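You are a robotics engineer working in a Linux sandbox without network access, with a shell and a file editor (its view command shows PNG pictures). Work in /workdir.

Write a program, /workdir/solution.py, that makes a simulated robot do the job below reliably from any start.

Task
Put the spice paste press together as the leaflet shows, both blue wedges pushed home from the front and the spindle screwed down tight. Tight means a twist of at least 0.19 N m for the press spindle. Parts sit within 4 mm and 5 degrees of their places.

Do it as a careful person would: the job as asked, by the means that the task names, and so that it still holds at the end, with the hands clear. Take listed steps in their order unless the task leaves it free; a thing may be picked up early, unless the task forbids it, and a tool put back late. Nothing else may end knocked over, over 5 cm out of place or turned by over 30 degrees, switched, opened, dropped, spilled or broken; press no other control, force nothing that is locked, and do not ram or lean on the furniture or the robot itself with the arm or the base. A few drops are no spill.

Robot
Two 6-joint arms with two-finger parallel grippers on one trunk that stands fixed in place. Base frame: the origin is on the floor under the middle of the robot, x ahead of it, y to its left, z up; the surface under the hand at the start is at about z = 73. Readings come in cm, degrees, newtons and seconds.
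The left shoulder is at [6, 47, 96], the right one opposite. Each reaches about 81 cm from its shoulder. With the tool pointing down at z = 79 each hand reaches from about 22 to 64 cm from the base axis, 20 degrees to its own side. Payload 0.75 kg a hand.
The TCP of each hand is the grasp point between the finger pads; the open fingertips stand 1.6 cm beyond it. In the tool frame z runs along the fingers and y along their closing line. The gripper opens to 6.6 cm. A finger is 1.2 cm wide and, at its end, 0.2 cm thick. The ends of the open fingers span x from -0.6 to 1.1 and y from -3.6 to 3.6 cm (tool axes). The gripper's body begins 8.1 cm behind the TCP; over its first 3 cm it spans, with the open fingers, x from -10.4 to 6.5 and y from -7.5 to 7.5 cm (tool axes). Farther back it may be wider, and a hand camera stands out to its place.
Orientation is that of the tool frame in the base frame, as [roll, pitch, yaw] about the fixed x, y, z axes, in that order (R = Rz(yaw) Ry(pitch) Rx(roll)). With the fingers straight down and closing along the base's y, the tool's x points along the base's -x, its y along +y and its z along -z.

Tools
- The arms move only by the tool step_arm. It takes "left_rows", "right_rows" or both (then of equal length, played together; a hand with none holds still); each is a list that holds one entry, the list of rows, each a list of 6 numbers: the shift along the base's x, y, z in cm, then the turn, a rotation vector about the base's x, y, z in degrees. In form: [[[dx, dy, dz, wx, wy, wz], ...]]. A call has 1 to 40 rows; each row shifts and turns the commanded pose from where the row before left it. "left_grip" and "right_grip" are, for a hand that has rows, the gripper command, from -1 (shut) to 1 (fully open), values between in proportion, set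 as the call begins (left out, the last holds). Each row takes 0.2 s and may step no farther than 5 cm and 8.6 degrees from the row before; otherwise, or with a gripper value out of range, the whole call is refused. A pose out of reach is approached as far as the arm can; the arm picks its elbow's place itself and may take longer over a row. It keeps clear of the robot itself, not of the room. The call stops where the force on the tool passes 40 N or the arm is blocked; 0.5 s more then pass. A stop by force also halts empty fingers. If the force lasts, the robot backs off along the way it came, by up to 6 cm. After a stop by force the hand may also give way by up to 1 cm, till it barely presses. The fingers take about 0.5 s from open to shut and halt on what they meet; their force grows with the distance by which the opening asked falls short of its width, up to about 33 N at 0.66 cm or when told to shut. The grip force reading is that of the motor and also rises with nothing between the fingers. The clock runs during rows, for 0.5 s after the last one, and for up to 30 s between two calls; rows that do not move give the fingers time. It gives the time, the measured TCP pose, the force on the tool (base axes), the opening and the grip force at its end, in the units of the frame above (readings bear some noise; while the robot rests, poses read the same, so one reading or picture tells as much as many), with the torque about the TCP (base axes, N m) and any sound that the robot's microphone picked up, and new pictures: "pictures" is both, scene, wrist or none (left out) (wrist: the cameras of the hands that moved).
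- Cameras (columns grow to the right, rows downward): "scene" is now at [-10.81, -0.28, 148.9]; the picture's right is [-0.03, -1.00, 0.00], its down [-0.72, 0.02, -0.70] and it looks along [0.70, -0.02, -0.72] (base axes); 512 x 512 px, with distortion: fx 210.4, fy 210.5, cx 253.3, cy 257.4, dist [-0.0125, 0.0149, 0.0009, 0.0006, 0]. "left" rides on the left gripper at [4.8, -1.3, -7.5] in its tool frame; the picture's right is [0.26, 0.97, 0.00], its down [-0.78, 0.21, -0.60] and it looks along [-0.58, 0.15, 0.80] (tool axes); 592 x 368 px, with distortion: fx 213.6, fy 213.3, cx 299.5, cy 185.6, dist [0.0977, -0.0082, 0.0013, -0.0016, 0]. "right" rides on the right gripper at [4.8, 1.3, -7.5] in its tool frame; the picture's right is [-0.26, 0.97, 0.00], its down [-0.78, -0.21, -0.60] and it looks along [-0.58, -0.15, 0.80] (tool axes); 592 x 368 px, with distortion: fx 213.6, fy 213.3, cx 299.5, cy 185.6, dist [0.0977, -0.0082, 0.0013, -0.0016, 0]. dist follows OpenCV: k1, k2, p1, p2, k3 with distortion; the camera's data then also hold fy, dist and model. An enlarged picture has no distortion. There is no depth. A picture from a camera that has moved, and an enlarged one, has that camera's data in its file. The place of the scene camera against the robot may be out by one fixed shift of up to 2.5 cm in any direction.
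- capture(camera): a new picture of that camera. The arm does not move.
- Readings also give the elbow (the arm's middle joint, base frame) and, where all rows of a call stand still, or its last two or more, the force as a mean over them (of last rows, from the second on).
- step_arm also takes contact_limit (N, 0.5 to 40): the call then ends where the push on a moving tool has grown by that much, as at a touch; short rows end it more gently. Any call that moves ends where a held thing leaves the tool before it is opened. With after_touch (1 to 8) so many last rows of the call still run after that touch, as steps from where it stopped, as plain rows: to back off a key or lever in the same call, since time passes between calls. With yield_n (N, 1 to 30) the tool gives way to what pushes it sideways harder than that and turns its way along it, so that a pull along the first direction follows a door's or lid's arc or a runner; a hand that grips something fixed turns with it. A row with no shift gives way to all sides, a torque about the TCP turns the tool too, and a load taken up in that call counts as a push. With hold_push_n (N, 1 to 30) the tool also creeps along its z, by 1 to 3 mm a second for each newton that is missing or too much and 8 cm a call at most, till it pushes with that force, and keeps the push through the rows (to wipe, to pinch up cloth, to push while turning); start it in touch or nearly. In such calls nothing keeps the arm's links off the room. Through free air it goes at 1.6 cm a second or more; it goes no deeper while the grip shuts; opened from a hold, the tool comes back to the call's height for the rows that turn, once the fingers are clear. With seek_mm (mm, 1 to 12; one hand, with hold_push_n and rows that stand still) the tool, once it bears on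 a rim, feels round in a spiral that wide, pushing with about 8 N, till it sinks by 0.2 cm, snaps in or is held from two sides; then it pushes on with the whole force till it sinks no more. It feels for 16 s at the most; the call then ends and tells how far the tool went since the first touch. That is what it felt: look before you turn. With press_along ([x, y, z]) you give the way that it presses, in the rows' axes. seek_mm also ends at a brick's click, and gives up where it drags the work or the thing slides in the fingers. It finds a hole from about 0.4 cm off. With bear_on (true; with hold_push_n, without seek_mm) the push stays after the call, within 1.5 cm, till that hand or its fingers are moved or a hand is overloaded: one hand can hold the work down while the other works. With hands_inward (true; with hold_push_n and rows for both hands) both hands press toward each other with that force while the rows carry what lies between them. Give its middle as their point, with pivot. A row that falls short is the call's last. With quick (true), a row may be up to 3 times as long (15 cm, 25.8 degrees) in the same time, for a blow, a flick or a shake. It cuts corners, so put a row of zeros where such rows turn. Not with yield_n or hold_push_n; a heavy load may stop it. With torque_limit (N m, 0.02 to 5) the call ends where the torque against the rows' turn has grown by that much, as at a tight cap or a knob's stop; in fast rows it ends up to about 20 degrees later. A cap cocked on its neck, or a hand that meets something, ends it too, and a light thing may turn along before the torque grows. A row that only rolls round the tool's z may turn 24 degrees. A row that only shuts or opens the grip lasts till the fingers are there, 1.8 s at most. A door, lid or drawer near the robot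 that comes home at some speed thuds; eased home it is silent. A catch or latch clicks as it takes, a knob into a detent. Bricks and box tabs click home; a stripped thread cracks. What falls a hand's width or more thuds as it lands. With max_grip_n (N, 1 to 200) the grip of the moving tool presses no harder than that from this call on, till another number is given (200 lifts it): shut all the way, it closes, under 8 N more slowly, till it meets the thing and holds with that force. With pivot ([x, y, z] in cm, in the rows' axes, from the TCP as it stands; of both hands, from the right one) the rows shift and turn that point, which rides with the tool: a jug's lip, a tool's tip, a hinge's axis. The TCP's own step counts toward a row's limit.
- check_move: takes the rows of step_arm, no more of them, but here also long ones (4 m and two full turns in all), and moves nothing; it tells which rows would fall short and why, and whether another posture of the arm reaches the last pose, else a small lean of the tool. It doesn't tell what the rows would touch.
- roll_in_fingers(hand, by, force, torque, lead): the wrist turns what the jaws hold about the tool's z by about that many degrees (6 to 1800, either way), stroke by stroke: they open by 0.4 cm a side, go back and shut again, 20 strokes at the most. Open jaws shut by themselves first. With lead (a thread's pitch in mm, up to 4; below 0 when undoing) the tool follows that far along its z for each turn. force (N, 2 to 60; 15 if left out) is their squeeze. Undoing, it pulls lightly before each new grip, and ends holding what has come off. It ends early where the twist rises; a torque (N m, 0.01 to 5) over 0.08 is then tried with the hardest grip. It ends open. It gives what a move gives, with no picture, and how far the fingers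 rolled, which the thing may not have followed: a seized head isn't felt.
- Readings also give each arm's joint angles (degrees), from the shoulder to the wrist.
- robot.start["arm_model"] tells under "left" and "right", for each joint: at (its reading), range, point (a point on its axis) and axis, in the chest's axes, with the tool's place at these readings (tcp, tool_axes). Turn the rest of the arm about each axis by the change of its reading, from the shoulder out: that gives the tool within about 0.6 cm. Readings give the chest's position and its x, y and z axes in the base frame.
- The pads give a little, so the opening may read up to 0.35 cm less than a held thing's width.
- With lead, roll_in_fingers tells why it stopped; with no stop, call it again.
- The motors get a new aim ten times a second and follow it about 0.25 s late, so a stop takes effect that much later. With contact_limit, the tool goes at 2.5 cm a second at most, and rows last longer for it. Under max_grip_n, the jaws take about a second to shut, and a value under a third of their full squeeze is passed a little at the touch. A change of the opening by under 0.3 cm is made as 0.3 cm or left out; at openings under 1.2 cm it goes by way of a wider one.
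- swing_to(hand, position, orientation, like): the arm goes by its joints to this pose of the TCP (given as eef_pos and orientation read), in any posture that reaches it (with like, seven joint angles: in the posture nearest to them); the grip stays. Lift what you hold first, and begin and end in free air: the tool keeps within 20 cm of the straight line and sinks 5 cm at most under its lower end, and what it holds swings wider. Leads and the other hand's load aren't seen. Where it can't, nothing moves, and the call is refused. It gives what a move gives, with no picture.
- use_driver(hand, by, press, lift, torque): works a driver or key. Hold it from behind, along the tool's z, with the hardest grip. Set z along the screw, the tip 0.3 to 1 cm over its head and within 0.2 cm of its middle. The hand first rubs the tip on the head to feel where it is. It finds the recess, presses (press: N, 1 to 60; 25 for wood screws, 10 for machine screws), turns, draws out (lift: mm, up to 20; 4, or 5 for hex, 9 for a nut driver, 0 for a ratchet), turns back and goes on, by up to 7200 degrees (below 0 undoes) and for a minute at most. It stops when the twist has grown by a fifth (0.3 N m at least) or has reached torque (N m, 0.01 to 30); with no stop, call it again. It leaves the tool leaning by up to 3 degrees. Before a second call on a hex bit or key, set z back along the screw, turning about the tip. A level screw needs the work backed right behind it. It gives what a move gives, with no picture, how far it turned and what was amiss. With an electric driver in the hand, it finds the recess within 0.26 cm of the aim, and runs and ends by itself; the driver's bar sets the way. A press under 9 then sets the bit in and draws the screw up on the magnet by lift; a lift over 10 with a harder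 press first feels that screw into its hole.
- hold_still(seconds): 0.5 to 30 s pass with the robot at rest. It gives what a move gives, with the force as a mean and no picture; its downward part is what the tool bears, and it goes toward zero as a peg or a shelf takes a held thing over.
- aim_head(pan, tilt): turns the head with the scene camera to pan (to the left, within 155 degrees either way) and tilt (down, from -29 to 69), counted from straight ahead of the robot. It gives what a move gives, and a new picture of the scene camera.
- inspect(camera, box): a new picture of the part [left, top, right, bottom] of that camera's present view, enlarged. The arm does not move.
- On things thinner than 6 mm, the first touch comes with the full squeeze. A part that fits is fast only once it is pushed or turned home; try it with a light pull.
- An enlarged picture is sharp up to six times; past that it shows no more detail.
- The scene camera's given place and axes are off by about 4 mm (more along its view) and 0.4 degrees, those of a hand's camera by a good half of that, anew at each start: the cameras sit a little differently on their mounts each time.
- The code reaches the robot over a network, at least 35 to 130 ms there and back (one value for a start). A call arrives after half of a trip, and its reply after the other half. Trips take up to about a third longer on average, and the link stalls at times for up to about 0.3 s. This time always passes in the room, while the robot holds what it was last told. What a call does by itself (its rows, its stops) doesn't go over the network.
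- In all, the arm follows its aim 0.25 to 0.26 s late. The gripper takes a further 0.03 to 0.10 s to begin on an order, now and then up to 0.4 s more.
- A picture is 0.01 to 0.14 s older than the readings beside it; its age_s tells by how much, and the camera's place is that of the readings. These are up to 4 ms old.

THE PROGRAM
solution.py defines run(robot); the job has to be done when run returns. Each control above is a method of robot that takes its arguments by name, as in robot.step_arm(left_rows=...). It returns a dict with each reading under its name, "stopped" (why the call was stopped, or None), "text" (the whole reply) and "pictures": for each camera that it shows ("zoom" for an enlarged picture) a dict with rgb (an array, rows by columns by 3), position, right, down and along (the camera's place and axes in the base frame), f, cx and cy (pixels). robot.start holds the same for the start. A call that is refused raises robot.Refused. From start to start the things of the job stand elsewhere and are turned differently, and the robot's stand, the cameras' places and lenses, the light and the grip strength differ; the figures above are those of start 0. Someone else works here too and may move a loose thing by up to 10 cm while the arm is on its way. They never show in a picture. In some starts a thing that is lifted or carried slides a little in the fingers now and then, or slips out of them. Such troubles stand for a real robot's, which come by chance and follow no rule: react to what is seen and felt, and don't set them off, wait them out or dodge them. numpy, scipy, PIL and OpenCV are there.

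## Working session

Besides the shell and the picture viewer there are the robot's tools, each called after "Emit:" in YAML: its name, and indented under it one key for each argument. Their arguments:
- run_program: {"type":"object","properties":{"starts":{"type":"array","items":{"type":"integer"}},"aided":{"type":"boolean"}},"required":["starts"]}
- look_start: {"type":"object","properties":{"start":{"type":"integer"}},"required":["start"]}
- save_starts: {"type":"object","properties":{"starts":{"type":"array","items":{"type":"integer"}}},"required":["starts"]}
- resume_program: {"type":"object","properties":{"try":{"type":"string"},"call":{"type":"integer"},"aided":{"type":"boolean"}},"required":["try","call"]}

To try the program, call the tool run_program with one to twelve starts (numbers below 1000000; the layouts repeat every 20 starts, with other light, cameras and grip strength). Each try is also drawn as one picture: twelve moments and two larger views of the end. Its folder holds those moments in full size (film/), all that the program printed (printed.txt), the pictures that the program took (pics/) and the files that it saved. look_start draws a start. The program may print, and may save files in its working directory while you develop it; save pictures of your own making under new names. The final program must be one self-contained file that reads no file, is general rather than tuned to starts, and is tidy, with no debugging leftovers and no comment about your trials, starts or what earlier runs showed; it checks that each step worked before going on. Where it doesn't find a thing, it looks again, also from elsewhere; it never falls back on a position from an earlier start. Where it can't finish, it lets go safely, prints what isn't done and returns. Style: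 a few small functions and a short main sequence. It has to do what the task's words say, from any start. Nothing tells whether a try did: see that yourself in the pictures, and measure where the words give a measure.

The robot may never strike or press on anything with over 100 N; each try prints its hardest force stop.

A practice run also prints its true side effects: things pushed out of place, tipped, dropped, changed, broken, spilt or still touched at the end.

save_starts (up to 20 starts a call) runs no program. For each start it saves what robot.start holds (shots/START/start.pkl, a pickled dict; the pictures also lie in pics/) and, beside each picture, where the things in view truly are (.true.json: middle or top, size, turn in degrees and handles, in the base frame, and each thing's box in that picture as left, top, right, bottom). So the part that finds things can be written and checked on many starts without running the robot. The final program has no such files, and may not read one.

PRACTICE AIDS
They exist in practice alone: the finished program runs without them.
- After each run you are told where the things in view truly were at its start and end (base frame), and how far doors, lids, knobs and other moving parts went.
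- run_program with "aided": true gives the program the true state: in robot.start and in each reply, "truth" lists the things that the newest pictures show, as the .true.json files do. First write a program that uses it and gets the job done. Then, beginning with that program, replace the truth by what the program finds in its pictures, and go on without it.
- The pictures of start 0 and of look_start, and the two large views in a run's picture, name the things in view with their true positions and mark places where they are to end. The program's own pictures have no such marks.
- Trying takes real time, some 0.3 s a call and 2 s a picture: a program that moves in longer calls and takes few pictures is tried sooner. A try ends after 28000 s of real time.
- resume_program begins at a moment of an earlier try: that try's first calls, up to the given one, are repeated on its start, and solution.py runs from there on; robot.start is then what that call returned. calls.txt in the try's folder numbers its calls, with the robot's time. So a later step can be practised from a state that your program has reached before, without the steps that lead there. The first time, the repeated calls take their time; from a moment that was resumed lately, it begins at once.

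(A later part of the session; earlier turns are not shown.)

```bash
cd /workdir; cat src/e_cell.py src/f_plan.py
```

```text
# ---------------------------------------------------------------- the robot and what it knows of the table

TABLE = 73.0
BOARD = 0.8
FIELD = (27, 80), (-52, 52)                             # the part of the table that is searched
NUDGED = spread(0.4, 0.4, 0, 0, 0, 3)
ASKEW = spread(0.25, 0.25, 0.6, 3, 3, 3)
TUMBLED = spread(1, 1, 1, 10, 10, 8)
GRIPPED = spread(0.1, 0.05, 0.1, 0.5, 0.8, 0.5)
PIVOTED = spread(0.1, 0.05, 0.1, 1, 6, 1.5)
SLIPPED = spread(0.4, 0.15, 0.4, 1.5, 5, 2)
STILL = [0] * 6


class Cell:
    def __init__(self, robot):
        self.robot = robot
        self.arms = [Arm(side, robot.start) for side in ("left", "right")]
        self.base, self.parts = press_parts()
        self.boards = [Thing("board", Shape([box(12.5, 15, (0, BOARD), "oak")])) for _ in range(2)]
        self.stands = stands(self.parts)
        self.things = []                                # those whose places are known
        self.table = Body("table", Shape([box(150, 150, (0, TABLE))], pitch=50))
        self.limits = [self.table, Body("robot", Shape([box((-40, 22), 60, (0, 82))], pitch=50))]
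        self.head = self.wide = self.table_colour = self.home = None
        self.back = np.inf                              # how far ahead the boards end

    def everything(self):
        return [self.base, *self.boards, *self.parts, *self.stands]

    def riders(self, thing):
        """The thing and all that it carries."""
        return [t for t in self.everything() if t.rides_on(thing)]

    def holder(self, thing):
        return next((arm for arm in self.arms if arm.held is thing), None)

    def read(self, reading):
        for arm in self.arms:
            arm.read(reading)
        return reading

    # -------- moving

    def step(self, rows, **options):
        """Plays the arms' rows, and gives whether they were all in reach. If not, or if the robot stops,
        the commands fall back to the readings."""
        for first in range(0, max(map(len, rows.values())), 40):
            try:
                reading = self.read(self.robot.step_arm(**{arm.side + "_rows": [own[first:first + 40]] for arm, own in rows.items()}, **options))
            except self.robot.Refused as refusal:
                reading = {"stopped": str(refusal)}
            short = reading["stopped"] or "out of reach" in reading["text"]
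            for arm in self.arms if short else ():
                arm.forget_command()
            if reading["stopped"]:
                raise Lost(reading["stopped"].split(";")[0])
            if short:
                return False
        return True

    def move(self, goals, straight=True, pace=2.5, touching=False, lift=0.0, **options):
        """Moves hands to their goals together, at so many cm a row. A lift makes them bear some of a load's weight."""
        longest = max(norm(np.reshape(step_between(A, B), (2, 3))) @ (1, 0.55)
                      for arm, T in goals.items() for A, B in itertools.pairwise(arm.poses_to(T, straight, 10)))
        paths = {arm: arm.path_to(T, straight, int(10 * longest / pace) + 1) for arm, T in goals.items()}
        rows = {arm: arm.rows(path, lift) for arm, path in paths.items()}
        count = max(map(len, rows.values()))
        if self.step({arm: [STILL] * (count - len(own)) + own + [STILL] for arm, own in rows.items()}, **options) and not touching:
            for arm, path in paths.items():
                arm.learn_trail(path)

    def reach(self, goals, within=0.15, tries=4, **options):
        """Moves hands through free air until the readings put them within so many cm of their goals."""
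        for _ in range(tries):
            self.move(goals, **options)
            if all(distance(arm.hand.world, T) < within for arm, T in goals.items()):
                break

    def ease(self, arms):
        """Takes all push out of the hands' commands, so that they neither press nor creep."""
        self.move({arm: arm.hand.world for arm in arms}, touching=True)

    def roll(self, arm, angle, pace, **options):
        """Turns a hand about its own axis, by its last joint alone, at so many degrees a row."""
        count = int(np.ceil(abs(angle) / pace))
        turn = np.r_[0, 0, 0, angle * (arm.command @ rot(*-arm.trail[3:6]))[:3, 2]]
        arm.command = stepped(arm.command, turn)
        self.step({arm: [(turn / count).tolist()] * count + [STILL] * 3}, **options)

    def grip(self, widths):
        orders = {arm.side + "_grip": 2 * min(width, OPEN) / OPEN - 1 for arm, width in widths.items()}
        try:
            self.step({arm: [STILL] for arm in widths}, **orders)
        except Lost:                                    # a stop halts the fingers; the hands have given way by now
            self.step({arm: [STILL] for arm in widths}, **orders)

    def obstacles(self, arm):
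        bodies = self.limits + self.things + self.robot_bodies()
        return [body for body in bodies if body is not arm.forearm and not body.rides_on(arm.hand)]

    # -------- looking

    def robot_bodies(self):
        return [body for arm in self.arms for body in (arm.hand, *arm.fingers, arm.forearm)]

    def enlarged(self, points):
        """An enlarged picture from the scene camera that shows all the points."""
        uv = np.clip(self.wide.project(points), 0, self.wide.extent - 1)
        low, size = uv.min(0), np.ptp(uv, axis=0)
        counts = np.ceil(size / (0.46 * self.wide.focus)).astype(int)
        side = max((size / counts).max() + 3, self.wide.extent[0] / 7)
        tiles = []
        for cell in np.ndindex(*counts):
            corner = np.clip(low + (np.add(cell, 0.5)) * size / counts - side / 2, 0, self.wide.extent - side)
            box = np.r_[corner, corner + side].astype(int).tolist()
            tiles.append(self.robot.inspect(camera="scene", box=box)["pictures"]["zoom"])
        return Picture(stitched(tiles), self.head)

    def close_up(self, point):
        return self.enlarged(point + np.array(corners(8, 14, 6)))

    def overview(self, nearest):
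        return self.enlarged([(x, y, z) for x in (nearest, 72) for y in FIELD[1] for z in (TABLE, TABLE + 8)])

    def from_hand(self, arm):
        return Picture(self.robot.capture(camera=arm.side)["pictures"][arm.side], arm.camera)

    def calibrate(self, arm):
        """Finds how the camera sits on the hand by where it shows the open fingers' ends."""
        ends = [Body("end", Shape(finger.shape.solids[:1], 0.15), parent=finger) for finger in arm.fingers]
        found, _ = fit([self.from_hand(arm)], ends, {arm.camera: spread(0.2, 0.2, 0.3, 0.25, 0.25, 0.25)}, blurs=(8, 5, 3, 2, 1.2, 0.8))
        DEBUG and note("camera", arm.side, twist(arm.camera.local)[:3], round(agreement(found), 2))

    def check_load(self, arm, picture, play):
        """Finds the load anew in the hand's picture if it has moved in the fingers, within the play.
        Gives the covariance that holds for the grasp."""
        others, fits = self.robot_bodies() + self.things, []
        for cov, guesses, handicap in ((GRIPPED, 0, 0), (play, 3, 0.12)):
            arm.grasp.local = np.eye(4)
            fits.append((agreement(best_fit([picture], [arm.held], others, arm.grasp, cov, guesses)) - handicap, arm.grasp.local, cov))
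            if fits[0][0] > 0.62:
                break
        quality, arm.grasp.local, cov = max(fits, key=lambda f: f[0])
        DEBUG and cov is play and note("  slipped %.2f %.2f" % (fits[0][0], quality + 0.12), twist(arm.grasp.local))
        return cov

    def look(self, arm, around=None, play=SLIPPED):
        """Corrects the hand's pose, its load's and those of the things in view by a picture from the hand,
        and one from the scene camera if a point on the press is given to look around. Gives the pictures
        and the edges."""
        pictures = [self.from_hand(arm)] + ([] if around is None else [self.close_up(around)])
        standing = [t for t in self.things if t is not arm.held]
        mounted = [p for p in self.parts if p.parent is p.host]
        cov = arm.doubt()
        free = {arm.hand: cov} | {t: t.doubt for t in standing if not t.parent} | {p: spread(*p.play) for p in mounted}
        free |= {other.grasp: ASKEW for other in self.arms if other.held}
        if arm.held:
            free[arm.grasp] = self.check_load(arm, pictures[0], play)
        before = {frame: frame.local for frame in free}
        expected = before | {arm.grasp: np.eye(4)} | {p: p.seat for p in mounted}
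        unsure = norm(np.sqrt(np.diag(cov)) * (1, 1, 0.5, 0.2, 0.2, 0.1)) > 0.25
        for widening in (1, 6) if unsure else (0, 6):
            if widening > 1 and around is not None:
                self.locate(self.base, NUDGED, pictures[1])
                expected[self.base] = self.base.local
            if widening:
                best_fit(pictures[:1], standing, self.robot_bodies() + self.things, arm.hand, widening * cov)
            found, left = fit(pictures, self.things, free, self.robot_bodies(), (2.0, 1.2, 0.8), expected)
            DEBUG and self.log(arm, pictures, found, before, cov)
            near, far = ([e for e in found if e.picture is p] for p in (pictures[0], pictures[-1]))
            likely = norm(step_between(before[arm.hand], arm.hand.local)[:3]) < 4.5 * np.sqrt(np.trace(cov[:3, :3]) / 3)
            if likely and plausible(near, standing) and (around is None or plausible(far, [self.base])):
                arm.learn(left[arm.hand])
                if arm.held and free[arm.grasp] is play:
                    arm.held.local, arm.grasp.local = arm.grasp.local @ arm.held.local, np.eye(4)
                return pictures, found
            for frame, local in before.items():
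                frame.local = local
        arm.cov = np.diag(ERRORS ** 2) * 0.1 + 0.9 * arm.cov
        raise Lost(f"the {arm.side} camera does not show what it should")

    def locate(self, thing, cov, picture=None):
        """Corrects a thing's pose within the covariance by the scene camera. Gives the edges."""
        picture = picture or self.close_up(apply(thing.world, thing.shape.middle))
        return best_fit([picture], self.riders(thing), self.robot_bodies() + self.things, thing, cov)

    def forget(self, thing):
        """Gives up what is known about a thing's place."""
        thing.put(thing.world)
        self.things = [t for t in self.things if not t.rides_on(thing)]

    def places(self, supports):
        """Points all over the field, each on the table or on top of those supports whose places are known."""
        places = np.array(list(itertools.product(*(np.arange(*side, 0.8) for side in FIELD), [TABLE])))
        for body in (body for body in supports if body in self.things):
            for top in np.unique(apply(body.world, body.shape.corners)[:, 2].round(1)):
                inside = body.shape.contains(apply(inv(body.world), places * (1, 1, 0) + (top - 0.15) * Z))
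                places[:, 2] = np.maximum(places[:, 2], inside * top)
        return places[places[:, 0] < self.back - 1]

    def sightings(self, thing, pictures, places, rests, cov, count):
        """The poses in which the pictures may show a thing with all that it carries, lying about
        in one of the rests at one of the places. Each comes with its score, the best first."""
        known, scene = self.things, pictures[0]
        shape = Shape([Solid(apply(inv(thing.world) @ t.world, s.corners), s.colour, s.radius)
                       for t in self.riders(thing) for s in t.shape.solids])
        colour = scene.colour_map(shape.solids[0].colour, self.table_colour)
        clues = {p: (p, p.edge_maps(5, [Edges(p, t, known, 2) for t in known]), colour if p is scene else None) for p in pictures}
        to_colour = cv2.distanceTransform(np.uint8(colour < 0.4), cv2.DIST_L2, 3) * 85 / scene.focus[0]
        places = places[scene.sample(to_colour, scene.project(places)) < 2.5 + shape.size / 2]
        for twin in (t for t in known if t.name == thing.name):
            places = places[norm(places[:, :2] - twin.world[:2, 3]) > shape.size / 2]
        attitudes = [rot(z=yaw) @ rest for rest in rests
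                     for yaw in np.arange(0, 360 / (len(thing.turns) if rest[2, 2] == 1 else 1), min(15, 70 / shape.size))]
        seen = []
        for T in likely_poses(clues.values(), shape, attitudes, places, count) if len(places) else ():
            middle = Body("middle", local=at(*apply(T, shape.middle)))
            trial = Body(thing.name, shape, inv(middle.local) @ T, middle)
            found, _ = fit(pictures, [trial], {middle: cov}, known, (6, 3, 1.5, 0.8))
            if agreement(found) > 0.4 and clearance([(shape, trial.world)], known) > -0.35 - cov[2, 2] / 4:
                scores = [agreement([e]) + e.picture.rate(clues[e.picture][1], e.uv, e.normal, clues[e.picture][2], e.bounds) for e in found]
                seen.append((sum(scores) / len(pictures), trial.world))
                DEBUG and CANDS.append((seen[-1][0], trial.world, [(round(s, 2), round(agreement([e]), 2), len(e.uv)) for s, e in zip(scores, found)]))
        return sorted(seen, key=lambda s: -s[0])

    def settle(self, thing, T):
        """Takes a thing to be at T."""
        thing.put(min((T @ rot(z=turn) for turn in thing.turns), key=lambda P: distance(P, thing.world)))
        self.things = self.things + self.riders(thing)

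    def find(self, thing, picture, depth=0.03):
        """Searches the picture for a thing that stands upright on the table or on a board."""
        seen = self.sightings(thing, [picture], self.places(self.boards), [thing.upright], spread(1, 1, depth, 0, 0, 8), 10)
        DEBUG and note(thing.name[:5], seen and round(seen[0][0], 2), end=" ")
        if not seen or seen[0][0] < 0.92:
            raise Lost(f"the {thing.name} was not found")
        T = seen[0][1]
        self.settle(thing, T if thing in self.parts else at(z=TABLE - T[2, 3]) @ T)

    def survey(self, pan):
        """Finds what stands on the table, and with that the scene camera's height and tilt."""
        data = self.read(self.robot.aim_head(pan=pan, tilt=50))["pictures"]["scene"]
        self.head, self.things = Body("head", local=camera_pose(data)), []
        self.wide = Picture(data, self.head)
        front = [(x, y, TABLE) for x in range(28, 42, 2) for y in range(-30, 31, 4)]
        self.table_colour = np.median(self.wide.colours(self.wide.project(front)), 0)
        picture, mount = self.overview(40), {self.head: self.head.local}
        for thing in (self.base, *self.boards):
            self.find(thing, picture, depth=1.5)
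        free = {self.head: spread(1.5, 1.5, 1.5, 0.4, 0.4, 0.4)} | {t: spread(1, 1, 0, 0, 0, 2) for t in self.things}
        fit([picture], self.things, free, blurs=(12, 8, 4, 2, 1.2, 0.8))
        for part in sorted(self.parts, key=lambda p: (p.shape.solids[0].colour == "steel", -len(p.shape.points))):
            with suppress(Lost):
                self.find(part, picture)
        fit([picture], self.things, free | {p: AT_REST for p in self.parts}, blurs=(2, 1.2, 0.8), expected=mount)
        self.back = max(apply(b.world, b.shape.corners)[:, 0].max() for b in self.boards)
        self.limits += [Body("towel rail", Shape([box((10.5, 30), (-34, -26), (27, 32))], pitch=1), self.base.world),
                        Body("whatever stands behind the boards", Shape([box((self.back + 3, 150), 150, (0, 200))], pitch=50))]
        self.home = self.base.world

    def leave_stand(self, stand):
        """Takes a stand, which was found together with its part, to be fixed square on its board."""
        board = min(self.boards, key=lambda b: norm(b.world[:2, 3] - stand.world[:2, 3]))
        quarters = round((yaw_of(stand.world) - yaw_of(board.world)) / 90)
        stand.put(at(*stand.world[:3, 3]) @ rot(z=yaw_of(board.world) + 90 * quarters), board)

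    def review(self):
        """Checks the loose things against a new picture and forgets those that are not surely where they were.
        The base and the boards are searched for at once."""
        picture = self.overview(24)
        for thing in [t for t in self.things if not t.parent]:
            if thing.doubt is ASKEW or not plausible(self.locate(thing, NUDGED, picture), [thing]):
                DEBUG and print("gone:", thing.name)
                self.forget(thing)
        for thing in (self.base, *self.boards):
            if thing not in self.things:
                self.find(thing, picture)


# ---------------------------------------------------------------- choosing grips and routes

FAR, NEAR = 8.0, 3.0                                    # how far from a grip the hand stops to look
LIFT = 4.5


def grip_cost(cell, arm, thing, G, width, stations, spare, limit):
    """How awkward it is to hold the thing by G at all the stations; infinite where it is beyond the limit."""
    tools = [T @ G for T in stations] + [stations[0] @ G @ at(z=-FAR)]
    leans = [180 - tilt_of(T) for T in tools]
    cost = 0.02 * np.mean(leans) if max(leans) < 72 else np.inf
    slack = np.inf
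    for k, T in enumerate(tools):
        own = arm.slack(T) if cost < limit else -1
        slack = min(slack, own)
        if cost + 0.1 * max(0, 14 - slack) >= limit or own < spare * (2 <= k < len(stations)):
            return np.inf
    cost += 0.1 * max(0, 14 - slack)
    riders = cell.riders(thing)
    around = clearance(arm.shapes(thing.world @ G, width + 1.2), riders)
    if around < 0.05:
        return np.inf
    cost += 1.5 * max(0, 0.55 - around)
    others = [body for body in cell.limits + cell.things if body not in riders]
    gap = min(clearance(arm.shapes(T, width + 1.2), others) for T in tools)
    gap = min(gap, clearance(arm.shapes(thing.world @ G, width), [body for body in riders if body is not thing]) - 0.35)
    giver = [body for other in cell.arms if other.held is thing for body in (other.hand, *other.fingers)]
    gap = min(gap, *(clearance(arm.shapes(T, width + 2.2), giver) - 0.3 for T in (tools[0], tools[-1])))
    return cost + 2 * max(0, 1.2 - gap) if gap > 0.15 else np.inf


def choose_grip(cell, thing, holds, arms, ways, spare=0):
    """The easiest arm, grip and way, out of ways that each list the poses the thing has to be held in;
    None where there is none. From the third pose on, the joints have so many degrees to spare."""
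    best = np.inf, None
    options = sorted(holds, key=lambda g: -tilt_of(thing.world @ g[0]))
    for (G, width), arm, way in itertools.product(options, arms, ways):
        cost = grip_cost(cell, arm, thing, G, width, way, spare, best[0])
        if cost < best[0]:
            best = cost, (arm, G, width, way)
    DEBUG and best[1] and note("grip", thing.name, arm_text(*best[1]), "cost %.2f" % best[0])
    return best[1]


def passing_holds(arm, part):
    """The holds that leave another hand room to take the part from above."""
    takers = [arm.shapes(rot(z=turn) @ G, width + 2.2)[1:] for G, width in part.holds if tilt_of(G) > 179 for turn in part.turns]

    def leaves_room(G, width):
        giver = [Body("giver", shape, T) for shape, T in arm.shapes(G, width)[1:]]
        return any(clearance(taker, giver) > 0.6 for taker in takers)

    return [hold for hold in part.rough_holds if leaves_room(*hold)]


def easiest(options, T):
    """Out of pairs of an arm and a grip from pose T, the steepest one that is well within reach."""
    def ease_of(arm, G):
        return min(16, *(arm.slack(T @ G @ at(z=-back)) for back in (0, FAR))) + 0.1 * tilt_of(T @ G)

    return max(options, key=lambda option: ease_of(*option))


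def nearest_arm(cell, place):
    return min(cell.arms, key=lambda arm: norm(arm.shoulder - place))


def from_above(cell, arm, places, local):
    """Tool poses, given by one from an upright frame at each place. The frame is turned, and tipped toward
    the shoulder, as far as reach and room ask."""
    def ease_of(poses):
        return min(min(arm.slack(T), 6) + 6 * min(room(cell, arm, T), 1) for T in poses)

    across = np.cross(Z, unit((arm.shoulder - places[0]) * (1, 1, 0)))
    return max(([at(*place) @ rot(*across * tip) @ rot(z=yaw) @ local for place in places]
                for tip in (0, 12, 25, 40) for yaw in range(0, 360, 45)), key=ease_of)


def way_clear(cell, arm, part):
    """A shift that slides the part, without running into anything, to where it has room and is within reach."""
    lowest = apply(part.world, part.shape.corners)[:, 2].min()
    others = [body for body in cell.things + cell.limits
              if body is not part and apply(body.world, body.shape.corners)[:, 2].max() > lowest + 0.5]

    def worth(shift):
        gaps = [clearance([(part.shape, at(*share * shift) @ part.world)], others) for share in np.linspace(0, 1, 7)]
        reach = norm((apply(part.world, part.shape.middle) + shift - arm.shoulder)[:2])
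        return min(gaps[-1], 2) - 10 * (min(gaps) < min(gaps[0], 0.3) - 0.2) - 0.05 * norm(shift) - 0.2 * max(0, reach - 52)

    return max((apply(rot(z=yaw_of(part.world) + angle), length * X) for length in (4, 8, 13) for angle in range(0, 360, 30)), key=worth)


def free_spots(cell, part):
    """Poses in which the part could stand on the bare table, the nearest first."""
    others = [t for t in cell.things if t is not part]
    spots = [at(x, y, TABLE) @ rot(z=yaw) for x in (34, 40, 48) for y in (-34, -26, -4, 4, 30, 38) for yaw in (0, 90)]
    spots = [T for T in spots if clearance([(part.shape, T)], others) > 2.5]
    return sorted(spots, key=lambda T: norm(T[:2, 3] - part.world[:2, 3]) + 0.1 * abs(yaw_of(T)))


def raised(arm, T):
    """The pose, and ever higher ones: partly back along the fingers, as much nearer to the shoulder
    as the reach needs, or nearer still."""
    up, inward = Z - 0.5 * T[:3, 2] * (1, 1, 0), unit((arm.shoulder - T[:3, 3]) * (1, 1, 0))
    above = [T]
    for rise in range(4, 25, 4):
        poses = [at(*up * rise + inward * pull) @ T for pull in range(0, rise + 1, 2)]
        above.append(next((P for P in poses if arm.slack(P) > 3), poses[-1]))
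    return [P for P in above + [at(*inward * 8) @ P for P in above] if P is T or arm.slack(P) > -4]


def room(cell, arm, T):
    """The gap between the hand, with its load, and everything else, if the tool were at T."""
    shapes = arm.shapes(T, arm.width)
    if arm.held:
        shapes.append((arm.held.shape, T @ inv(arm.hand.world) @ arm.held.world))
    return clearance(shapes, cell.obstacles(arm))


def route(cell, arm, goal):
    """The lowest way to the goal that keeps clear of everything, as poses to swing through."""
    start = arm.hand.world
    ends = room(cell, arm, start), room(cell, arm, goal)
    above = raised(arm, start), raised(arm, goal)

    def clear(A, B, share):
        path = np.linspace(arm.joints_for(A), arm.joints_for(B), int(distance(A, B) / 2.5) + 2)
        for T in map(arm.pose_at, path[1:]):
            needed = min(2.5, *(min(gap, 1.6) - 0.4 + 0.15 * norm(T[:2, 3] - end[:2, 3]) for gap, end in zip(ends, (start, goal))))
            if room(cell, arm, T) < min(needed, share * needed):
                return False
        return True

    @cache
    def leads_off(end, k, share):
        return clear(above[end][0], above[end][k], share)

    pairs = sorted(np.ndindex(*map(len, above)), key=lambda pair: (max(pair), sum(pair)))
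    for share, (up, down) in itertools.product((1, 0.5), pairs):
        if leads_off(0, up, share) and leads_off(1, down, share) and clear(above[0][up], above[1][down], share):
            return [above[0][up], above[1][down], goal][up == 0:3 - (down == 0)]
    raise Lost(f"the {arm.side} hand found no clear way")


def travel(cell, arm, goal):
    for T in route(cell, arm, goal):
        cell.reach({arm: T}, within=1.0, tries=3, straight=False, pace=3.0 if arm.held else 4.5)
        if distance(arm.hand.world, T) > 3:
            raise Lost(f"the {arm.side} hand did not get where it was sent")


def make_room(cell, working=None):
    """Parks the arms, except the working one, beside the table's front corners."""
    for arm in cell.arms:
        goal = at(24, np.sign(arm.shoulder[1]) * 44, 104) @ rot(y=180)
        if arm is not working and distance(arm.hand.world, goal) > 5:
            travel(cell, arm, goal)
```

```bash
cd /workdir; for s in 10 11 12 13 14 17; do echo "=== $s"; grep -n -A3 "^ *slide " runs/042_start$s/log.txt | cut -c1-200 | head -40; done; cat dev/t6.py
```

```text
=== 10
62:slide long divider [50.34 46.83 74.8 ] [-0.22 13.    0.  ] [-0.46 35.98 93.03 -1.31 49.79  0.78]
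63-   [ 0.16  0.04  0.8   0.26 -0.38 -0.03] [-5.3  0.5 18.3]
64-   [-0.09 -0.15 -0.31  0.14  0.05  0.18] [-11.   -2.9   2.6]
65-Looking again: no way was found to hold the long divider where it was
--
74:slide long divider [50.44 47.64 74.16] [ 0.08 13.    0.  ] [ 0.76 37.04 92.6  -1.61 49.2   2.12]
75-   [ 0.15  0.03  0.69  0.25 -0.4   0.16] [-3.7  0.8 16.3]
76-   [ 0.48 -0.5   0.59 -0.05 -0.86  0.19] [-10.6  -5.4  10.9]
77-Looking again: no way was found to hold the long divider where it was
--
146:slide short divider [51.21 41.23 74.2 ] [-8.    0.28  0.  ] [-7.21 38.57 89.8  -1.2  50.02 -5.94]
147-   [ 0.02  0.05  0.65  0.03 -0.22 -0.1 ] [-12.    0.6  13.9]
148-   [ 1.02 -0.04  1.26 -0.32 -2.22 -0.26] [12.   0.3  3.4]
149-Looking again: no way was found to hold the short divider where it was
--
190:slide short divider [45.39 41.94 73.87] [-2.44 12.77  0.  ] [ -7.54  30.69 105.85  -1.03  41.76  -6.66]
191-   [ 0.19 -0.05  0.95 -0.06 -0.56 -0.01] [-14.    1.1  22.6]
192-   [ 0.76  0.07  1.44  0.31 -1.9   0.17] [ 4.9 -0.7  2. ]
193-Looking again: no way was found to hold the short divider where it was
--
245:slide short divider [39.52 -3.03 77.72] [ 3.44 -2.04  0.  ] [ 50.58  50.89  57.13   1.2   73.17 147.83]
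246-   [-0.03  0.06 -0.01  0.11 -0.1   0.1 ] [0.3 1.1 3.3]
247-   [-0.15  0.13 -0.13  0.22  0.16  0.17] [-11.6 -12.1   2.3]
248-Looking again: no way was found to hold the short divider where it was
--
305:slide short divider [28.56  2.95 79.35] [-4.    0.03  0.  ] [-61.61  38.32  77.78  -1.1   62.16 -60.41]
306-   [ 0.13 -0.26  1.21 -0.7  -0.24 -0.25] [ 0.6  0.5 21.6]
307-   [ 0.18 -0.13  0.4  -0.63 -0.23 -0.31] [  5.4 -10.9  -2. ]
308-Looking again: no way was found to hold the short divider where it was
=== 11
60:slide long divider [61.36 41.75 74.74] [2.03 3.44 0.  ] [-6.19 56.94 51.74  0.38 71.85 -4.71]
61-   [-0.07  0.03  0.12  0.19  0.2   0.09] [-4.   1.1  5.7]
62-   [ 0.3  -0.49  0.63  0.07 -0.24 -0.2 ] [ 1.  -1.6  7.3]
63-Looking again: no way was found to hold the long divider where it was
=== 12
56:slide long divider [51.28 41.29 74.93] [ 0.01 13.    0.  ] [-6.56 37.47 89.99 -1.72 52.1  -5.6 ]
57-   [ 0.13 -0.04  0.85 -0.23 -0.49  0.04] [-1.2  1.2 13.9]
58-   [-0.32 -0.15  0.01  0.13 -0.15 -0.08] [-10.8  -1.3   2.5]
59-Looking again: no way was found to hold the long divider where it was
--
118:slide short divider [50.97 35.   74.85] [ 0.88 12.97  0.  ] [-14.28  38.63  87.85  -1.12  52.58 -13.7 ]
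119-   [ 0.45 -0.01  0.79 -0.43 -1.15  0.  ] [-2.1  0.8 13. ]
120-   [ 0.2  -1.04  0.6  -0.34 -0.89 -0.23] [-3.7 -5.3 14.1]
121-Looking again: no way was found to hold the short divider where it was
=== 13
62:slide long divider [51.4  29.78 74.16] [-0. 13.  0.] [-23.13  43.36  80.45   4.68  57.43 -23.  ]
63-   [ 0.13 -0.09  0.78 -0.09 -0.13  0.08] [-12.9   5.7  14.5]
64-   [ 0.75 -0.71  1.35 -0.49 -1.93 -0.13] [12.3 -5.   3. ]
65-Looking again: no way was found to hold the long divider where it was
--
134:slide short divider [41.59 36.64 73.36] [-3.51  1.91  0.  ] [-19.29  27.88 113.08   5.5   39.63 -19.76]
135-   [ 0.03  0.06  0.78  0.26 -0.09 -0.41] [-15.3   5.6  24.5]
136-   [ 1.17 -0.61  1.32 -0.67 -2.72  0.  ] [11.6 -5.4  6.8]
137-Looking again: no way was found to hold the short divider where it was
=== 14
70:slide long divider [57.74 40.28 74.82] [-0.04 13.    0.  ] [-4.9  45.51 74.33 -4.74 60.05 -4.45]
71-   [ 0.19 -0.01  0.87 -0.08 -0.54 -0.07] [-3.8 -0.1 15. ]
72-   [ 0.08 -0.04 -0.07  0.14 -0.15 -0.04] [-11.7  -2.3   2.2]
73-Looking again: no way was found to hold the long divider where it was
--
82:slide long divider [57.96 40.54 74.15] [ 0.18 13.    0.  ] [-4.56 46.23 74.16 -4.76 59.42 -4.26]
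83-   [ 0.05 -0.03  0.76 -0.1  -0.27  0.03] [-10.5   1.   12.6]
84-   [ 0.36 -0.32  0.51  0.16 -0.69  0.1 ] [-10.7  -3.7   7. ]
85-Looking again: no way was found to hold the long divider where it was
--
143:slide short divider [58.09 39.45 74.1 ] [ 0.3 13.   0. ] [-5.53 46.77 73.42 -5.32 59.5  -5.05]
144-   [ 0.21 -0.02  0.84  0.07 -0.5  -0.06] [-13.6   0.4  14.5]
145-   [ 0.12 -0.66  0.14 -0.29 -0.28 -0.12] [-11.5  -4.9   5. ]
146-Looking again: no way was found to hold the short divider where it was
=== 17
56:slide long divider [61.01 40.47 74.8 ] [3.47 1.99 0.  ] [-4.62 45.89 73.99 -3.9  46.9  -3.6 ]
57-   [ 0.24 -0.04  0.84  0.05 -0.84 -0.29] [-10.5   0.6  10.4]
58-   [ 0.16 -0.37  0.55 -0.33 -0.75 -0.24] [-17.2   0.1   8. ]
59-Looking again: no way was found to hold the long divider where it was
# first steps of the job with nasty drops in the first lift
VICTIMS={}; RNG=[None]
_pick=pick
def pick(cell,part,plan):
    rng=RNG[0]
    if part not in VICTIMS: return _pick(cell,part,plan)
    arm,part.origin=plan[0],plan[3][0]
    make_room(cell,arm); take(cell,part,plan); shift,turn=VICTIMS.pop(part)
    cell.reach({arm:at(z=rng.uniform(2.5,4.5))@arm.hand.world},within=1,tries=1,pace=1.5)
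    c=at(*apply(part.world,part.shape.middle))
    cell.reach({arm:at(*shift)@c@rot(*turn)@inv(c)@arm.hand.world},within=0.3,tries=2,pace=1.5)
    print(f'DROP {part.name} call {cell.robot.n}')
    cell.step({arm:[STILL]*4},**{arm.side+'_grip':2*min(OPEN,arm.width+1.5)/OPEN-1})
    cell.reach({arm:at(z=3)@arm.hand.world},within=2,tries=1)
    cell.grip({arm:0})
    raise Lost('injected drop')
def hold_wedge(cell,part):
    if part not in cell.things: search(cell,part)
    arm=cell.holder(part) or fetch(cell,part); print('wedge in hand',end=' '); put_aside(cell,arm)
@guarded
def run(robot,spy):
    cell=spy[0]=Cell(Spy(robot))
    rng=RNG[0]=np.random.default_rng(int(robot.start['left_eef_pos'][0]*100)+SEED)
    for k in (1,2):
        s=rng.choice([-1,1]); VICTIMS[cell.parts[k]]=((0.6*s,0,0),(0,8*s,0))
    VICTIMS[cell.parts[3]]=((0,0,2),(rng.choice([-50,50]),0,0))
    VICTIMS[cell.parts[9]]=((0,0,1),(rng.choice([-45,45]),0,0))
    look_around(cell); find_the_rest(cell); note()
    for step,p in [(mount,p) for p in cell.parts[:4]]+[(hold_wedge,cell.parts[9])]:
        try: persist(cell,step,p); checkpoint(cell,'done '+p.name)
        except Failed as e:
            print('FAILED',p.name,e); checkpoint(cell,'failed '+p.name); persist(cell,let_go)
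    persist(cell,let_go)
SEED=3
```

```bash
cd /workdir; ls runs/042_start10 | head -50; ls runs/042_start10/film runs/042_start10/pics | head -30; sed -n 50,200p runs/042_start10/log.txt | cut -c1-220 | grep -v "^ *look\|align\|push" | head -90
```

```text
calls.pkl
calls.txt
cp0068.pkl
cp0100.pkl
cp0115.pkl
cp0140.pkl
cp0147.pkl
cp0168.pkl
cp0176.pkl
cp0197.pkl
cp0219.pkl
cp0263.pkl
cp0309.pkl
cp0339.pkl
cp0363.pkl
cp0373.pkl
cp0395.pkl
cp0402.pkl
cp0405.pkl
cp0418.pkl
cp0431.pkl
cp0444.pkl
cp0457.pkl
cp0466.pkl
cp0486.pkl
cp0490.pkl
cp0495.pkl
cp0498.pkl
cp0511.pkl
cp0514.pkl
cp0527.pkl
cp0540.pkl
cp0553.pkl
cp0562.pkl
cp0586.pkl
cp0590.pkl
cp0594.pkl
cp0598.pkl
cp0611.pkl
cp0614.pkl
cp0627.pkl
cp0640.pkl
cp0653.pkl
cp0665.pkl
cp0669.pkl
cp0676.pkl
cp0700.pkl
cp0712.pkl
cp0715.pkl
cp0720.pkl
runs/042_start10/film:
00_0s.png
01_73s.png
02_108s.png
03_179s.png
04_295s.png
05_474s.png
06_669s.png
07_955s.png
08_1190s.png
09_1467s.png
10_1731s.png
11_2054s.png

runs/042_start10/pics:
000_left.json
000_left.png
000_right.json
000_right.png
000_scene.json
000_scene.png
005_left.json
005_left.png
006_right.json
006_right.png
007_scene.json
007_scene.png
008_zoom.json
008_zoom.png
009_zoom.json
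closed 0.3 0.4
DROP long divider call 112
Looking again: injected drop
== lost: call 115 t=283s
   truth base [34.1, 2.2] -1; moufra 0.1 -0.1 78.2 y0 t0;
  search long divider call 140 at [50.7  43.39 74.23]
     1.39 [50.38 43.17 74.61] tilt 111 [(1.46, 0.71, 130), (1.33, 0.79, 189)]
     1.39 [50.38 43.17 74.61] tilt 111 [(1.45, 0.71, 131), (1.33, 0.79, 190)]
     1.39 [50.38 43.17 74.61] tilt 111 [(1.45, 0.71, 131), (1.33, 0.79, 190)]
slide long divider [50.34 46.83 74.8 ] [-0.22 13.    0.  ] [-0.46 35.98 93.03 -1.31 49.79  0.78]
   [ 0.16  0.04  0.8   0.26 -0.38 -0.03] [-5.3  0.5 18.3]
   [-0.09 -0.15 -0.31  0.14  0.05  0.18] [-11.   -2.9   2.6]
Looking again: no way was found to hold the long divider where it was
== lost: call 147 t=409s
   truth base [34.1, 2.2] -1; moufra 0.1 -0.1 78.2 y0 t0;
  search long divider call 168 at [50.5  44.06 73.85]
     1.40 [50.43 43.98 73.95] tilt 89 [(1.47, 0.76, 118), (1.33, 0.72, 132)]
     1.40 [50.43 43.98 73.95] tilt 89 [(1.47, 0.76, 118), (1.33, 0.72, 132)]
     1.39 [50.43 43.98 73.95] tilt 89 [(1.46, 0.76, 113), (1.33, 0.72, 132)]
slide long divider [50.44 47.64 74.16] [ 0.08 13.    0.  ] [ 0.76 37.04 92.6  -1.61 49.2   2.12]
   [ 0.15  0.03  0.69  0.25 -0.4   0.16] [-3.7  0.8 16.3]
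   [ 0.48 -0.5   0.59 -0.05 -0.86  0.19] [-10.6  -5.4  10.9]
Looking again: no way was found to hold the long divider where it was
== lost: call 176 t=534s
   truth base [34.1, 2.2] -1; moufra 0.1 -0.1 78.2 y0 t0;
  search long divider call 197 at [49.75 52.5  75.17]
     1.22 [50.78 48.2  73.83] tilt 89 [(1.25, 0.62, 78), (1.2, 0.67, 86)]
     1.19 [50.76 48.25 73.96] tilt 92 [(1.13, 0.55, 93), (1.24, 0.69, 89)]
     1.11 [50.67 48.28 73.89] tilt 94 [(1.07, 0.51, 101), (1.14, 0.65, 75)]
grip long divider left at [2.35 3.85 1.7 ] x [-0.  1.  0.] z [-1. -0.  0.] q [ 6. 40. 91. -0. 49. 96.] [-40.  32.  81. -51.  44. -10.] cost 1.47
closed 3.3 3.4
grip long divider right at [ 0.   -2.75  3.8 ] x [0. 1. 0.] z [ 0.  0. -1.] q [35. 44. 62. 49. 55. 18.] [ 58.  48.  64.   1.  68. 155.] cost 0.46
Looking again: the long divider is not where it was
== lost: call 219 t=656s
   truth base [34.1, 2.2] -1; moufra 0.1 -0.1 78.2 y0 t0;
grip long divider left at [2.35 3.85 1.7 ] x [-0.  1.  0.] z [-1. -0.  0.] q [ 6. 40. 90. -0. 50. 96.] [-40.  32.  81. -50.  44. -10.] cost 1.47
closed 3.33 3.4
grip long divider right at [ 0.   -2.75  3.8 ] x [0. 1. 0.] z [ 0.  0. -1.] q [35. 45. 60. 46. 56. 22.] [ 58.  49.  63.   1.  69. 155.] cost 0.45
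Looking again: the long divider is not where it was
== lost: call 263 t=804s
   truth base [34.1, 2.2] -1; moufra 0.1 -0.1 78.2 y0 t0;
  slipped 0.38 0.51 [  0.28  -0.05   0.27  -2.06 -14.2    0.05]
grip long divider left at [2.35 3.85 1.7 ] x [-0.  1.  0.] z [-1. -0.  0.] q [ 6. 40. 90. -1. 49. 97.] [-41.  32.  81. -50.  44. -11.] cost 1.47
closed 3.3 3.4
grip long divider right at [ 0.   -2.75  3.85] x [ 0.    0.99 -0.13] z [ 0.   -0.13 -0.99] q [36. 41. 68. 47. 46. 21.] [ 59.  55.  52.  -2.  81. 157.] cost 0.76
Looking again: the long divider is not where it was
== lost: call 309 t=961s
   truth base [34.1, 2.2] -1; moufra 0.1 -0.1 78.2 y0 t0;
FAILED long divider it went wrong again and again
== failed long divider: call 309 t=961s
   truth base [34.1, 2.2] -1; moufra 0.1 -0.1 78.2 y0 t0;
grip short divider left at [-1.75  0.    3.8 ] x [-1.  0.  0.] z [ 0.  0. -1.] q [ -2.  33. 100.  -1.  46.  92.] [-60.  44.  74.  -1.  61. -58.] cost 0.70
closed 0.28 0.4
DROP short divider call 336
Looking again: injected drop
== lost: call 339 t=1032s
   truth base [34.1, 2.2] -1; moufra 0.1 -0.1 78.2 y0 t0;
  search short divider call 363 at [51.34 43.75 73.95]
     1.37 [51.29 43.74 74.  ] tilt 91 [(1.37, 0.72, 94), (1.36, 0.79, 97)]
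     1.36 [51.29 43.74 74.  ] tilt 91 [(1.36, 0.72, 88), (1.37, 0.78, 91)]
     1.36 [51.29 43.74 74.  ] tilt 91 [(1.36, 0.71, 87), (1.37, 0.78, 85)]
slide short divider [51.21 41.23 74.2 ] [-8.    0.28  0.  ] [-7.21 38.57 89.8  -1.2  50.02 -5.94]
   [ 0.02  0.05  0.65  0.03 -0.22 -0.1 ] [-12.    0.6  13.9]
   [ 1.02 -0.04  1.26 -0.32 -2.22 -0.26] [12.   0.3  3.4]
Looking again: no way was found to hold the short divider where it was
== lost: call 373 t=1140s
   truth base [34.1, 2.2] -1; moufra 0.1 -0.1 78.2 y0 t0;
gone: board
gone: spindle
gone: wedge
gone: wedge
gone: long divider
board 1.34     look@395 l [0.82/790] d[-0.03 -0.06  0.06 -0.23  0.11  0.17] s[0.27 0.6 ]
  search long divider call 395 at [28.76  1.95 77.25]
  search long divider call 402 at [ 42.94 -14.97  74.59]
     1.11 [ 44.75 -17.6   71.88] tilt 147 [(1.45, 0.74, 54), (0.76, 0.47, 42)]
     1.10 [ 44.53 -19.59  71.89] tilt 151 [(1.33, 0.75, 74), (0.87, 0.56, 50)]
     0.97 [ 44.77 -14.86  72.16] tilt 143 [(1.28, 0.74, 79), (0.65, 0.41, 79)]
  search long divider call 405 at [ 60.48 -15.32  74.73]
     1.05 [ 58.58 -19.    75.72] tilt 176 [(0.83, 0.53, 117), (1.28, 0.77, 114)]
     1.05 [ 58.58 -19.    75.73] tilt 176 [(0.82, 0.53, 117), (1.27, 0.77, 113)]
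     0.96 [ 58.6  -19.04  75.69] tilt 4 [(0.71, 0.47, 134), (1.21, 0.74, 117)]
  search short divider call 418 at [42.56 42.24 77.32]
     1.39 [44.97 44.22 73.92] tilt 90 [(1.48, 0.78, 81), (1.3, 0.79, 65)]
     1.39 [44.97 44.22 73.92] tilt 90 [(1.47, 0.76, 87), (1.3, 0.79, 65)]
     1.38 [44.95 44.21 73.94] tilt 90 [(1.43, 0.73, 93), (1.32, 0.81, 120)]
  search wedge call 431 at [47.35 32.08 74.94]
     1.42 [47.55 32.17 74.71] tilt 1 [(1.48, 0.76, 67), (1.35, 0.77, 59)]
     1.42 [47.55 32.17 74.7 ] tilt 1 [(1.47, 0.76, 65), (1.36, 0.77, 58)]
     1.41 [47.55 32.17 74.7 ] tilt 1 [(1.47, 0.74, 67), (1.36, 0.77, 59)]
```

```bash
cd /workdir; cat src/b_models.py; cat dev/offline.py
```

```text
# ---------------------------------------------------------------- the press and the hands
# Each part is drawn as it sits in the press: x to the back, y to the left, origin under its middle.

def base_shape():
    def cleat(x, y):
        return loft([(x, y, 3.4), (x, y, 3.95), (np.add(x, (0.2, -0.2)), np.add(y, (0.2, -0.2)), 4.43)], "brass")

    post = [box(1.3, (8.9, 11.1), (3.1, 11.2), "mahogany", 0.1),
            box(0.8, (9.1, 10.9), (11.2, 13.12), "mahogany"),
            box(0.8, (9.1, 9.55), (13.12, 14.02), "mahogany"),
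            box(0.8, (10.45, 10.9), (13.12, 14.02), "mahogany"),
            loft([(0.8, (9.1, 10.9), 14.02), (0.8, (9.1, 10.9), 14.7), (0.53, (9.33, 10.67), 15.4)], "mahogany")]
    cleats = mirrored([cleat((5.3, 6.08), (4.53, 6.5)), cleat((2.73, 4.7), (7.6, 8.38))], "x")
    return Shape([box(7, 12, (0, 3.1), "mahogany", 0.3), box(6.6, 8.7, (3.1, 3.4), "black")]
                 + mirrored(post + cleats, "y"))


def frame_shape():
    sections = ((0.26, 0), (0.26, 3.13), (0.35, 3.4))
    cheeks = [loft([((4.4, 4.8), (slot, 7.1), z) for slot, z in sections], "pine"),
              loft([((slot, 4.4), (6.7, 7.1), z) for slot, z in sections], "pine")]
    return Shape(mirrored([box((4.8, 5.2), 7.5, (0, 3.4), "pine")], "x")
                 + mirrored([box(4.8, (7.1, 7.5), (0, 3.4), "pine")] + mirrored(cheeks, "x"), "y"))


def long_shape():
    return Shape(mirrored([box(0.2, (0.26, 7.05), (0, 3.4), "steel")], "y") + [box(0.2, 0.26, (0, 1.7), "steel")])


def short_shape():
    return Shape(mirrored([box((0.26, 4.75), 0.2, (0, 3.4), "steel")], "x") + [box(0.26, 0.2, (1.7, 3.4), "steel")])


def block_shape(colour):
    return Shape([box(2.0, 3.15, (0, 2.18), colour), box(0.6, 1.6, (2.18, 4.58), colour, 0.12)])


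def plate_shape():
    prongs = mirrored(mirrored([box((1.43, 2.4), (8.75, 10.8), (0, 0.7), "steel")], "x"), "y")
    return Shape([box(3.3, 8.75, (0, 0.7), "steel"), drum(1.3, (0.7, 2.28), "brass")] + prongs)


def beam_shape():
    end = [box(2, (10.98, 12.2), (0, 1.98), "mahogany")] + mirrored([box((0.89, 2), (9.01, 10.98), (0, 1.98), "mahogany")], "x")
    return Shape([box(2, 9.01, (0, 1.98), "mahogany"), drum(1.3, (1.98, 2.3), "brass")] + mirrored(end, "y"))


def wedge_shape():
    shaft = [c for x, y in ((-0.9, 0.35), (2.15, 0.35), (2.9, 0.18)) for c in corners([x], y, (0, 0.7))]
    return Shape([box((-2.9, -0.9), 0.7, (0, 1.9), "blue", 0.1), Solid(shaft, "blue")])


def spindle_shape():
    lobes = [drum(0.78, (4.6, 6.2), "black", 0.15, 1.63 * np.sin(a), 1.63 * np.cos(a), 12)
             for a in np.arange(6) * np.pi / 3]
    return Shape([drum(2.08, (4.6, 6.2), "black", 0.15, sides=24), drum(0.55, (0, 3), "steel"),
                  drum(1.1, (3, 3.4), "steel"), drum(0.55, (3.4, 4.6), "steel")] + lobes)


PAD, TIPS = 0.35, 1.8                                   # the pads' middle along the tool's x, and their ends along its z


def finger_shape(side):
    """A finger: its end, drawn closely, and the rest."""
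    end = (corners((-0.19, 0.84), (0, side * 0.08), [TIPS]) + corners((-1.25, 1.86), [side * 0.28], [-1.5])
           + corners((-0.85, 1.47), [side * 1.55], [-1.5]))
    rest = (((-1.25, 1.86), 1.55, -1.5), ((-1.9, 2.8), 2.3, -3.8), ((-2.1, 3.1), 2.5, -4.8), ((-1.6, 2.6), 2.5, -7))
    return Shape([Solid(end), loft([(x, (side * 0.28, side * thick), z) for x, thick, z in rest])])


def hand_shape(camera_y):
    """The gripper without its fingers: rail, motor, wrist, camera and the housing opposite the camera."""
    return Shape([box((-2, 2.4), 7.3, (-9.6, -7)), box((-3.8, 2), 2.4, (-14, -8.8)), box(3.2, 3.2, (-23, -14)),
                  box((4.1, 6.4), (camera_y - 1.1, camera_y + 1.1), (-9.3, -7.1)),
                  box((-11.5, -3.8), 2.4, (-14, -9.6))], pitch=0.6)


AT_REST = spread(0.1, 0.1, 0, 0, 0, 0.6)                # how far a thing may be off since the last look


def tool_poses(grips, back=0.0):
    """Every way to take the grips, each a point for the pads, the axis they close along, and the width.
    Gives the tool's poses, so far back along the fingers, with the widths."""
    holds = []
    for (point, axis, width), sign, lean in itertools.product(grips, (1, -1), np.arange(-180, 180, 7.5)):
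        y, z = sign * axis, apply(rot(*axis * lean), X if axis[2] else -Z)
        G = at(*point)
        G[:3, :3] = np.c_[np.cross(y, z), y, z]
        holds.append((G @ at(-PAD, 0, -back), width))
    return holds


class Thing(Body):
    """Something on the table. Its turns about z are those that leave it looking the same."""

    def __init__(self, name, shape, turns=(0, 180), grips=(), raised=0.0):
        super().__init__(name, shape)
        self.turns, self.holds, self.upright, self.doubt = turns, tool_poses(grips), at(z=raised), AT_REST


class Part(Thing):
    """A part that goes to its seat on its host. It comes from the way out; at the entry, that far
    out, it first meets its guides. Its play is how far it may sit off the seat. Rough holds serve
    only to bring it into a better position."""

    way_out, leeway = Z, 0.45                           # it counts as home within the leeway

    def __init__(self, name, shape, host, seat, entry, play=(0.06, 0.06, 0.03, 0.15, 0.15, 0.5), rough=(), **more):
        super().__init__(name, shape, **more)
        self.host, self.seat, self.entry, self.play = host, at(*seat), entry, play
        self.rough_holds, self.stands_alone = [*self.holds, *rough], self.upright[2, 3] == 0
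        self.origin, self.held_roughly = None, False    # where it was picked up, and how

    def rests(self):
        """About the ways it may lie or lean after a fall, over the origin. Broad parts do not turn over."""
        broad = np.ptp(self.shape.corners, axis=0)[:2].min() > 6
        angles = (12, 25) if broad else (12, 25, 60, 90, 120, 150, 180)
        rests = [rot()] + [rot(*axis * angle * sign) for axis in (X, Y) for angle in angles
                           for sign in ((1,) if 180 in self.turns else (1, -1))]
        rests = [at(*-apply(R, self.shape.middle)[:2], -apply(R, self.shape.corners)[:, 2].min()) @ R for R in rests]
        return [self.upright] + [T for T in rests if apply(T, self.shape.middle)[2] < 4]

    def goal(self, gap=0.0):
        """The pose so far before the seat."""
        return self.host.world @ self.seat @ at(*gap * self.way_out)

    def stations(self):
        """The poses that a hand has to reach with it."""
        return [self.goal(gap) for gap in (0, self.entry, self.entry + 3)]

    def lead_in(self, held_at):
        """The poses, from its seat, by which it goes into its guides when held at that point."""
        return [at(z=self.entry + 0.35), at(z=self.entry - 0.7)]


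class Span(Part):
    """A part that reaches from one guide to another."""

    def lead_in(self, held_at):
        """The held end dips into its guide and is laid against it; then the other end follows."""
        half = self.shape.corners.max(0) * (1, 1, 0)
        end = np.sign(held_at) * (half == half.max())
        dip = max(0.35, 0.05 * half.max())
        tilt = rot(*np.cross(Z, end) * np.degrees(dip / half.max()))
        steps = (0.35 + dip, -0.15, tilt), (-0.1, -0.15, tilt), (-0.1, 0.2, tilt), (-0.7, 0.15, rot())
        return [at(*Z * (self.entry + rise) + shift * end) @ turn for rise, shift, turn in steps]


class Wedge(Part):
    way_out, leeway = -X, 0.95

    def lead_in(self, held_at):
        """The tip, held low, is set on the beam and slides along it into the post."""
        tilt = at(x=2.9) @ rot(y=10) @ at(x=-2.9)
        return [at(-self.entry - gap, 0, rise) @ tilt for gap, rise in ((0.45, 0.35), (0.45, -0.35), (-0.75, -0.35))]


def press_parts():
    """The base, and the parts in the leaflet's order."""
    base = Thing("base", base_shape(), grips=[((0, y, z), axis, width) for y in (-10, 10) for z in (4.6, 5.3, 6, 6.7)
                                              for axis, width in ((Y, 2.2), (X, 2.6))])
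    frame = Part("mould frame", frame_shape(), base, (0, 0, 3.4), 1.05,
                 grips=[((x, y, 3.2), X, 0.8) for x in (-4.8, 4.8) for y in (-2.5, 2.5)]
                 + [((x, y, 3.2), Y, 0.8) for x in (-2.2, 2.2) for y in (-7.1, 7.1)])
    long = Span("long divider", long_shape(), frame, (0, 0, 0), 3.4, grips=[((0, y, 3.8), X, 0.4) for y in (-2.4, 2.4)],
                rough=tool_poses([((0, y, 1.7), Z, 3.4) for y in (-2.2, 2.2, -4.2, 4.2)], TIPS + 0.55))
    short = Span("short divider", short_shape(), frame, (0, 0, 0), 3.4, grips=[((x, 0, 3.8), Y, 0.4) for x in (-2.1, 2.1)],
                 rough=tool_poses([((x, 0, 1.7), Z, 3.4) for x in (-2.1, 2.1, -3.8, 3.8)], TIPS + 0.55))
    rough = tool_poses([((0, 0, 3.5), X, 1.2), ((0, 0, 3.8), Y, 3.2), ((0, 0, 1.1), X, 4.0)], 1.2)
    blocks = [Part(colour + " block", block_shape(colour), frame, (x, y, 0), 3.4, grips=[((0, 0, 4.6), X, 1.2)], rough=rough)
              for colour, y in (("red", 3.45), ("black", -3.45)) for x in (2.3, -2.3)]
    plate = Span("pressure plate", plate_shape(), base, (0, 0, 8.0), 3.2, grips=[((0, 0, 2.85), X, 2.6)],
                 rough=tool_poses([((0, 0, 2.85), Y, 2.6)]))
    beam = Part("beam", beam_shape(), base, (0, 0, 11.2), 4.2, grips=[((0, 0, 2.3), X, 4.0)],
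                rough=tool_poses([((0, y, 1), axis, width) for y in (-4.5, 4.5) for axis, width in ((X, 4.0), (Z, 2.0))], 1.4))
    rough = tool_poses([((-1.9, 0, 1.3), X, 2.0), ((1.3, 0, 0.35), Y, 0.7), ((1.3, 0, 0.35), Z, 0.7)], 1.5)
    wedges = [Wedge("wedge", wedge_shape(), base, (0.1, y, 13.2), 3.8, play=(0.4, 0.06, 0.03, 0.5, 0.3, 1.5),
                    turns=(0,), grips=[((-2, 0, 2.2), Y, 1.4)], rough=rough) for y in (-10, 10)]
    spindle = Part("spindle", spindle_shape(), beam, (0, 0, 0.45), 1.85, play=(0.06, 0.06, 0.3, 0.5, 0.5, 10),
                   turns=range(0, 360, 60), raised=1.0, grips=[((0, 0, 6.4), axis, 4.6) for axis in (X, Y)],
                   rough=tool_poses([((0, 0, 1.8), axis, 1.1) for axis in (X, Y)], 1.2))
    return base, [frame, long, short, *blocks, plate, beam, *wedges, spindle]


def stands(parts):
    """The rails that the dividers stand in at first, and the spindle's holder."""
    def rails(x, y, axis):
        return mirrored([box(x, y, (0, 1.15), "oak", 0.1)], axis)

    solids = {"long divider": rails((0.22, 1.02), 5, "x"), "short divider": rails(3.5, (0.22, 1.02), "y"),
              "spindle": mirrored([box((0.6, 1.78), 1.78, (-1, 2.98), "oak")], "x")
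              + mirrored([box(0.6, (0.6, 1.78), (-1, 2.98), "oak")], "y")}
    return [Body("stand", Shape(solids[part.name]), parent=part) for part in parts if part.name in solids]
exec(open('/workdir/dev/lib.py').read())
exec(open("/workdir/dev/debug.py").read().replace("open(\x27log.txt\x27,\x27a\x27)","open(\x27/dev/null\x27,\x27a\x27)")); note=print=_print
def loadpic(path):
    d=json.load(open(path[:-4]+'.json')); d['rgb']=cv2.imread(path)[:,:,::-1]; return d
class Fake:
    Refused=Exception
    def __init__(s,start): s.start=start
def reading(run,n):
    for k,name,a,r in pickle.load(open(f'/workdir/runs/{run}/calls.pkl','rb'))[0][::-1]:
        if k<=n and 'left_eef_pos' in r: return r
def cell_at(cp,run,n): return restore(Fake(reading(run,n)),cp)
def pic_of(run,n,kind):
    """the picture that call n took"""
    calls=[l.split() for l in open(f'/workdir/runs/{run}/calls.txt')]
    names={'left':'capture','right':'capture','zoom':'inspect'}
    later=sum(1 for c in calls if c[3]==names[kind] and int(c[0])>n)
    fs=sorted([f for f in glob.glob(f'/workdir/runs/{run}/pics/*.png') if (('zoom' in f)==(kind=='zoom')) and 'scene' not in f],key=lambda f:int(os.path.basename(f).split('_')[0]))
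    return loadpic(fs[-1-later])
def overview_at(cell,run,n):
    """the stitched picture of the inspect calls that end at or before call n"""
    calls=[l.split() for l in open(f'/workdir/runs/{run}/calls.txt')]
    ks=[int(c[0]) for c in calls if c[3]=='inspect' and int(c[0])<=n]; last=[ks[-1]]
    while last[0]-1 in ks: last.insert(0,last[0]-1)
    return Picture(stitched([pic_of(run,k,'zoom') for k in last]),cell.head)
def show(pic,found,scale=1,name='/tmp/a.jpg',crop=None):
    im=draw(pic,found,scale)[:,:,::-1]
    cv2.imwrite(name,im if crop is None else im[crop[1]:crop[3],crop[0]:crop[2]])
```

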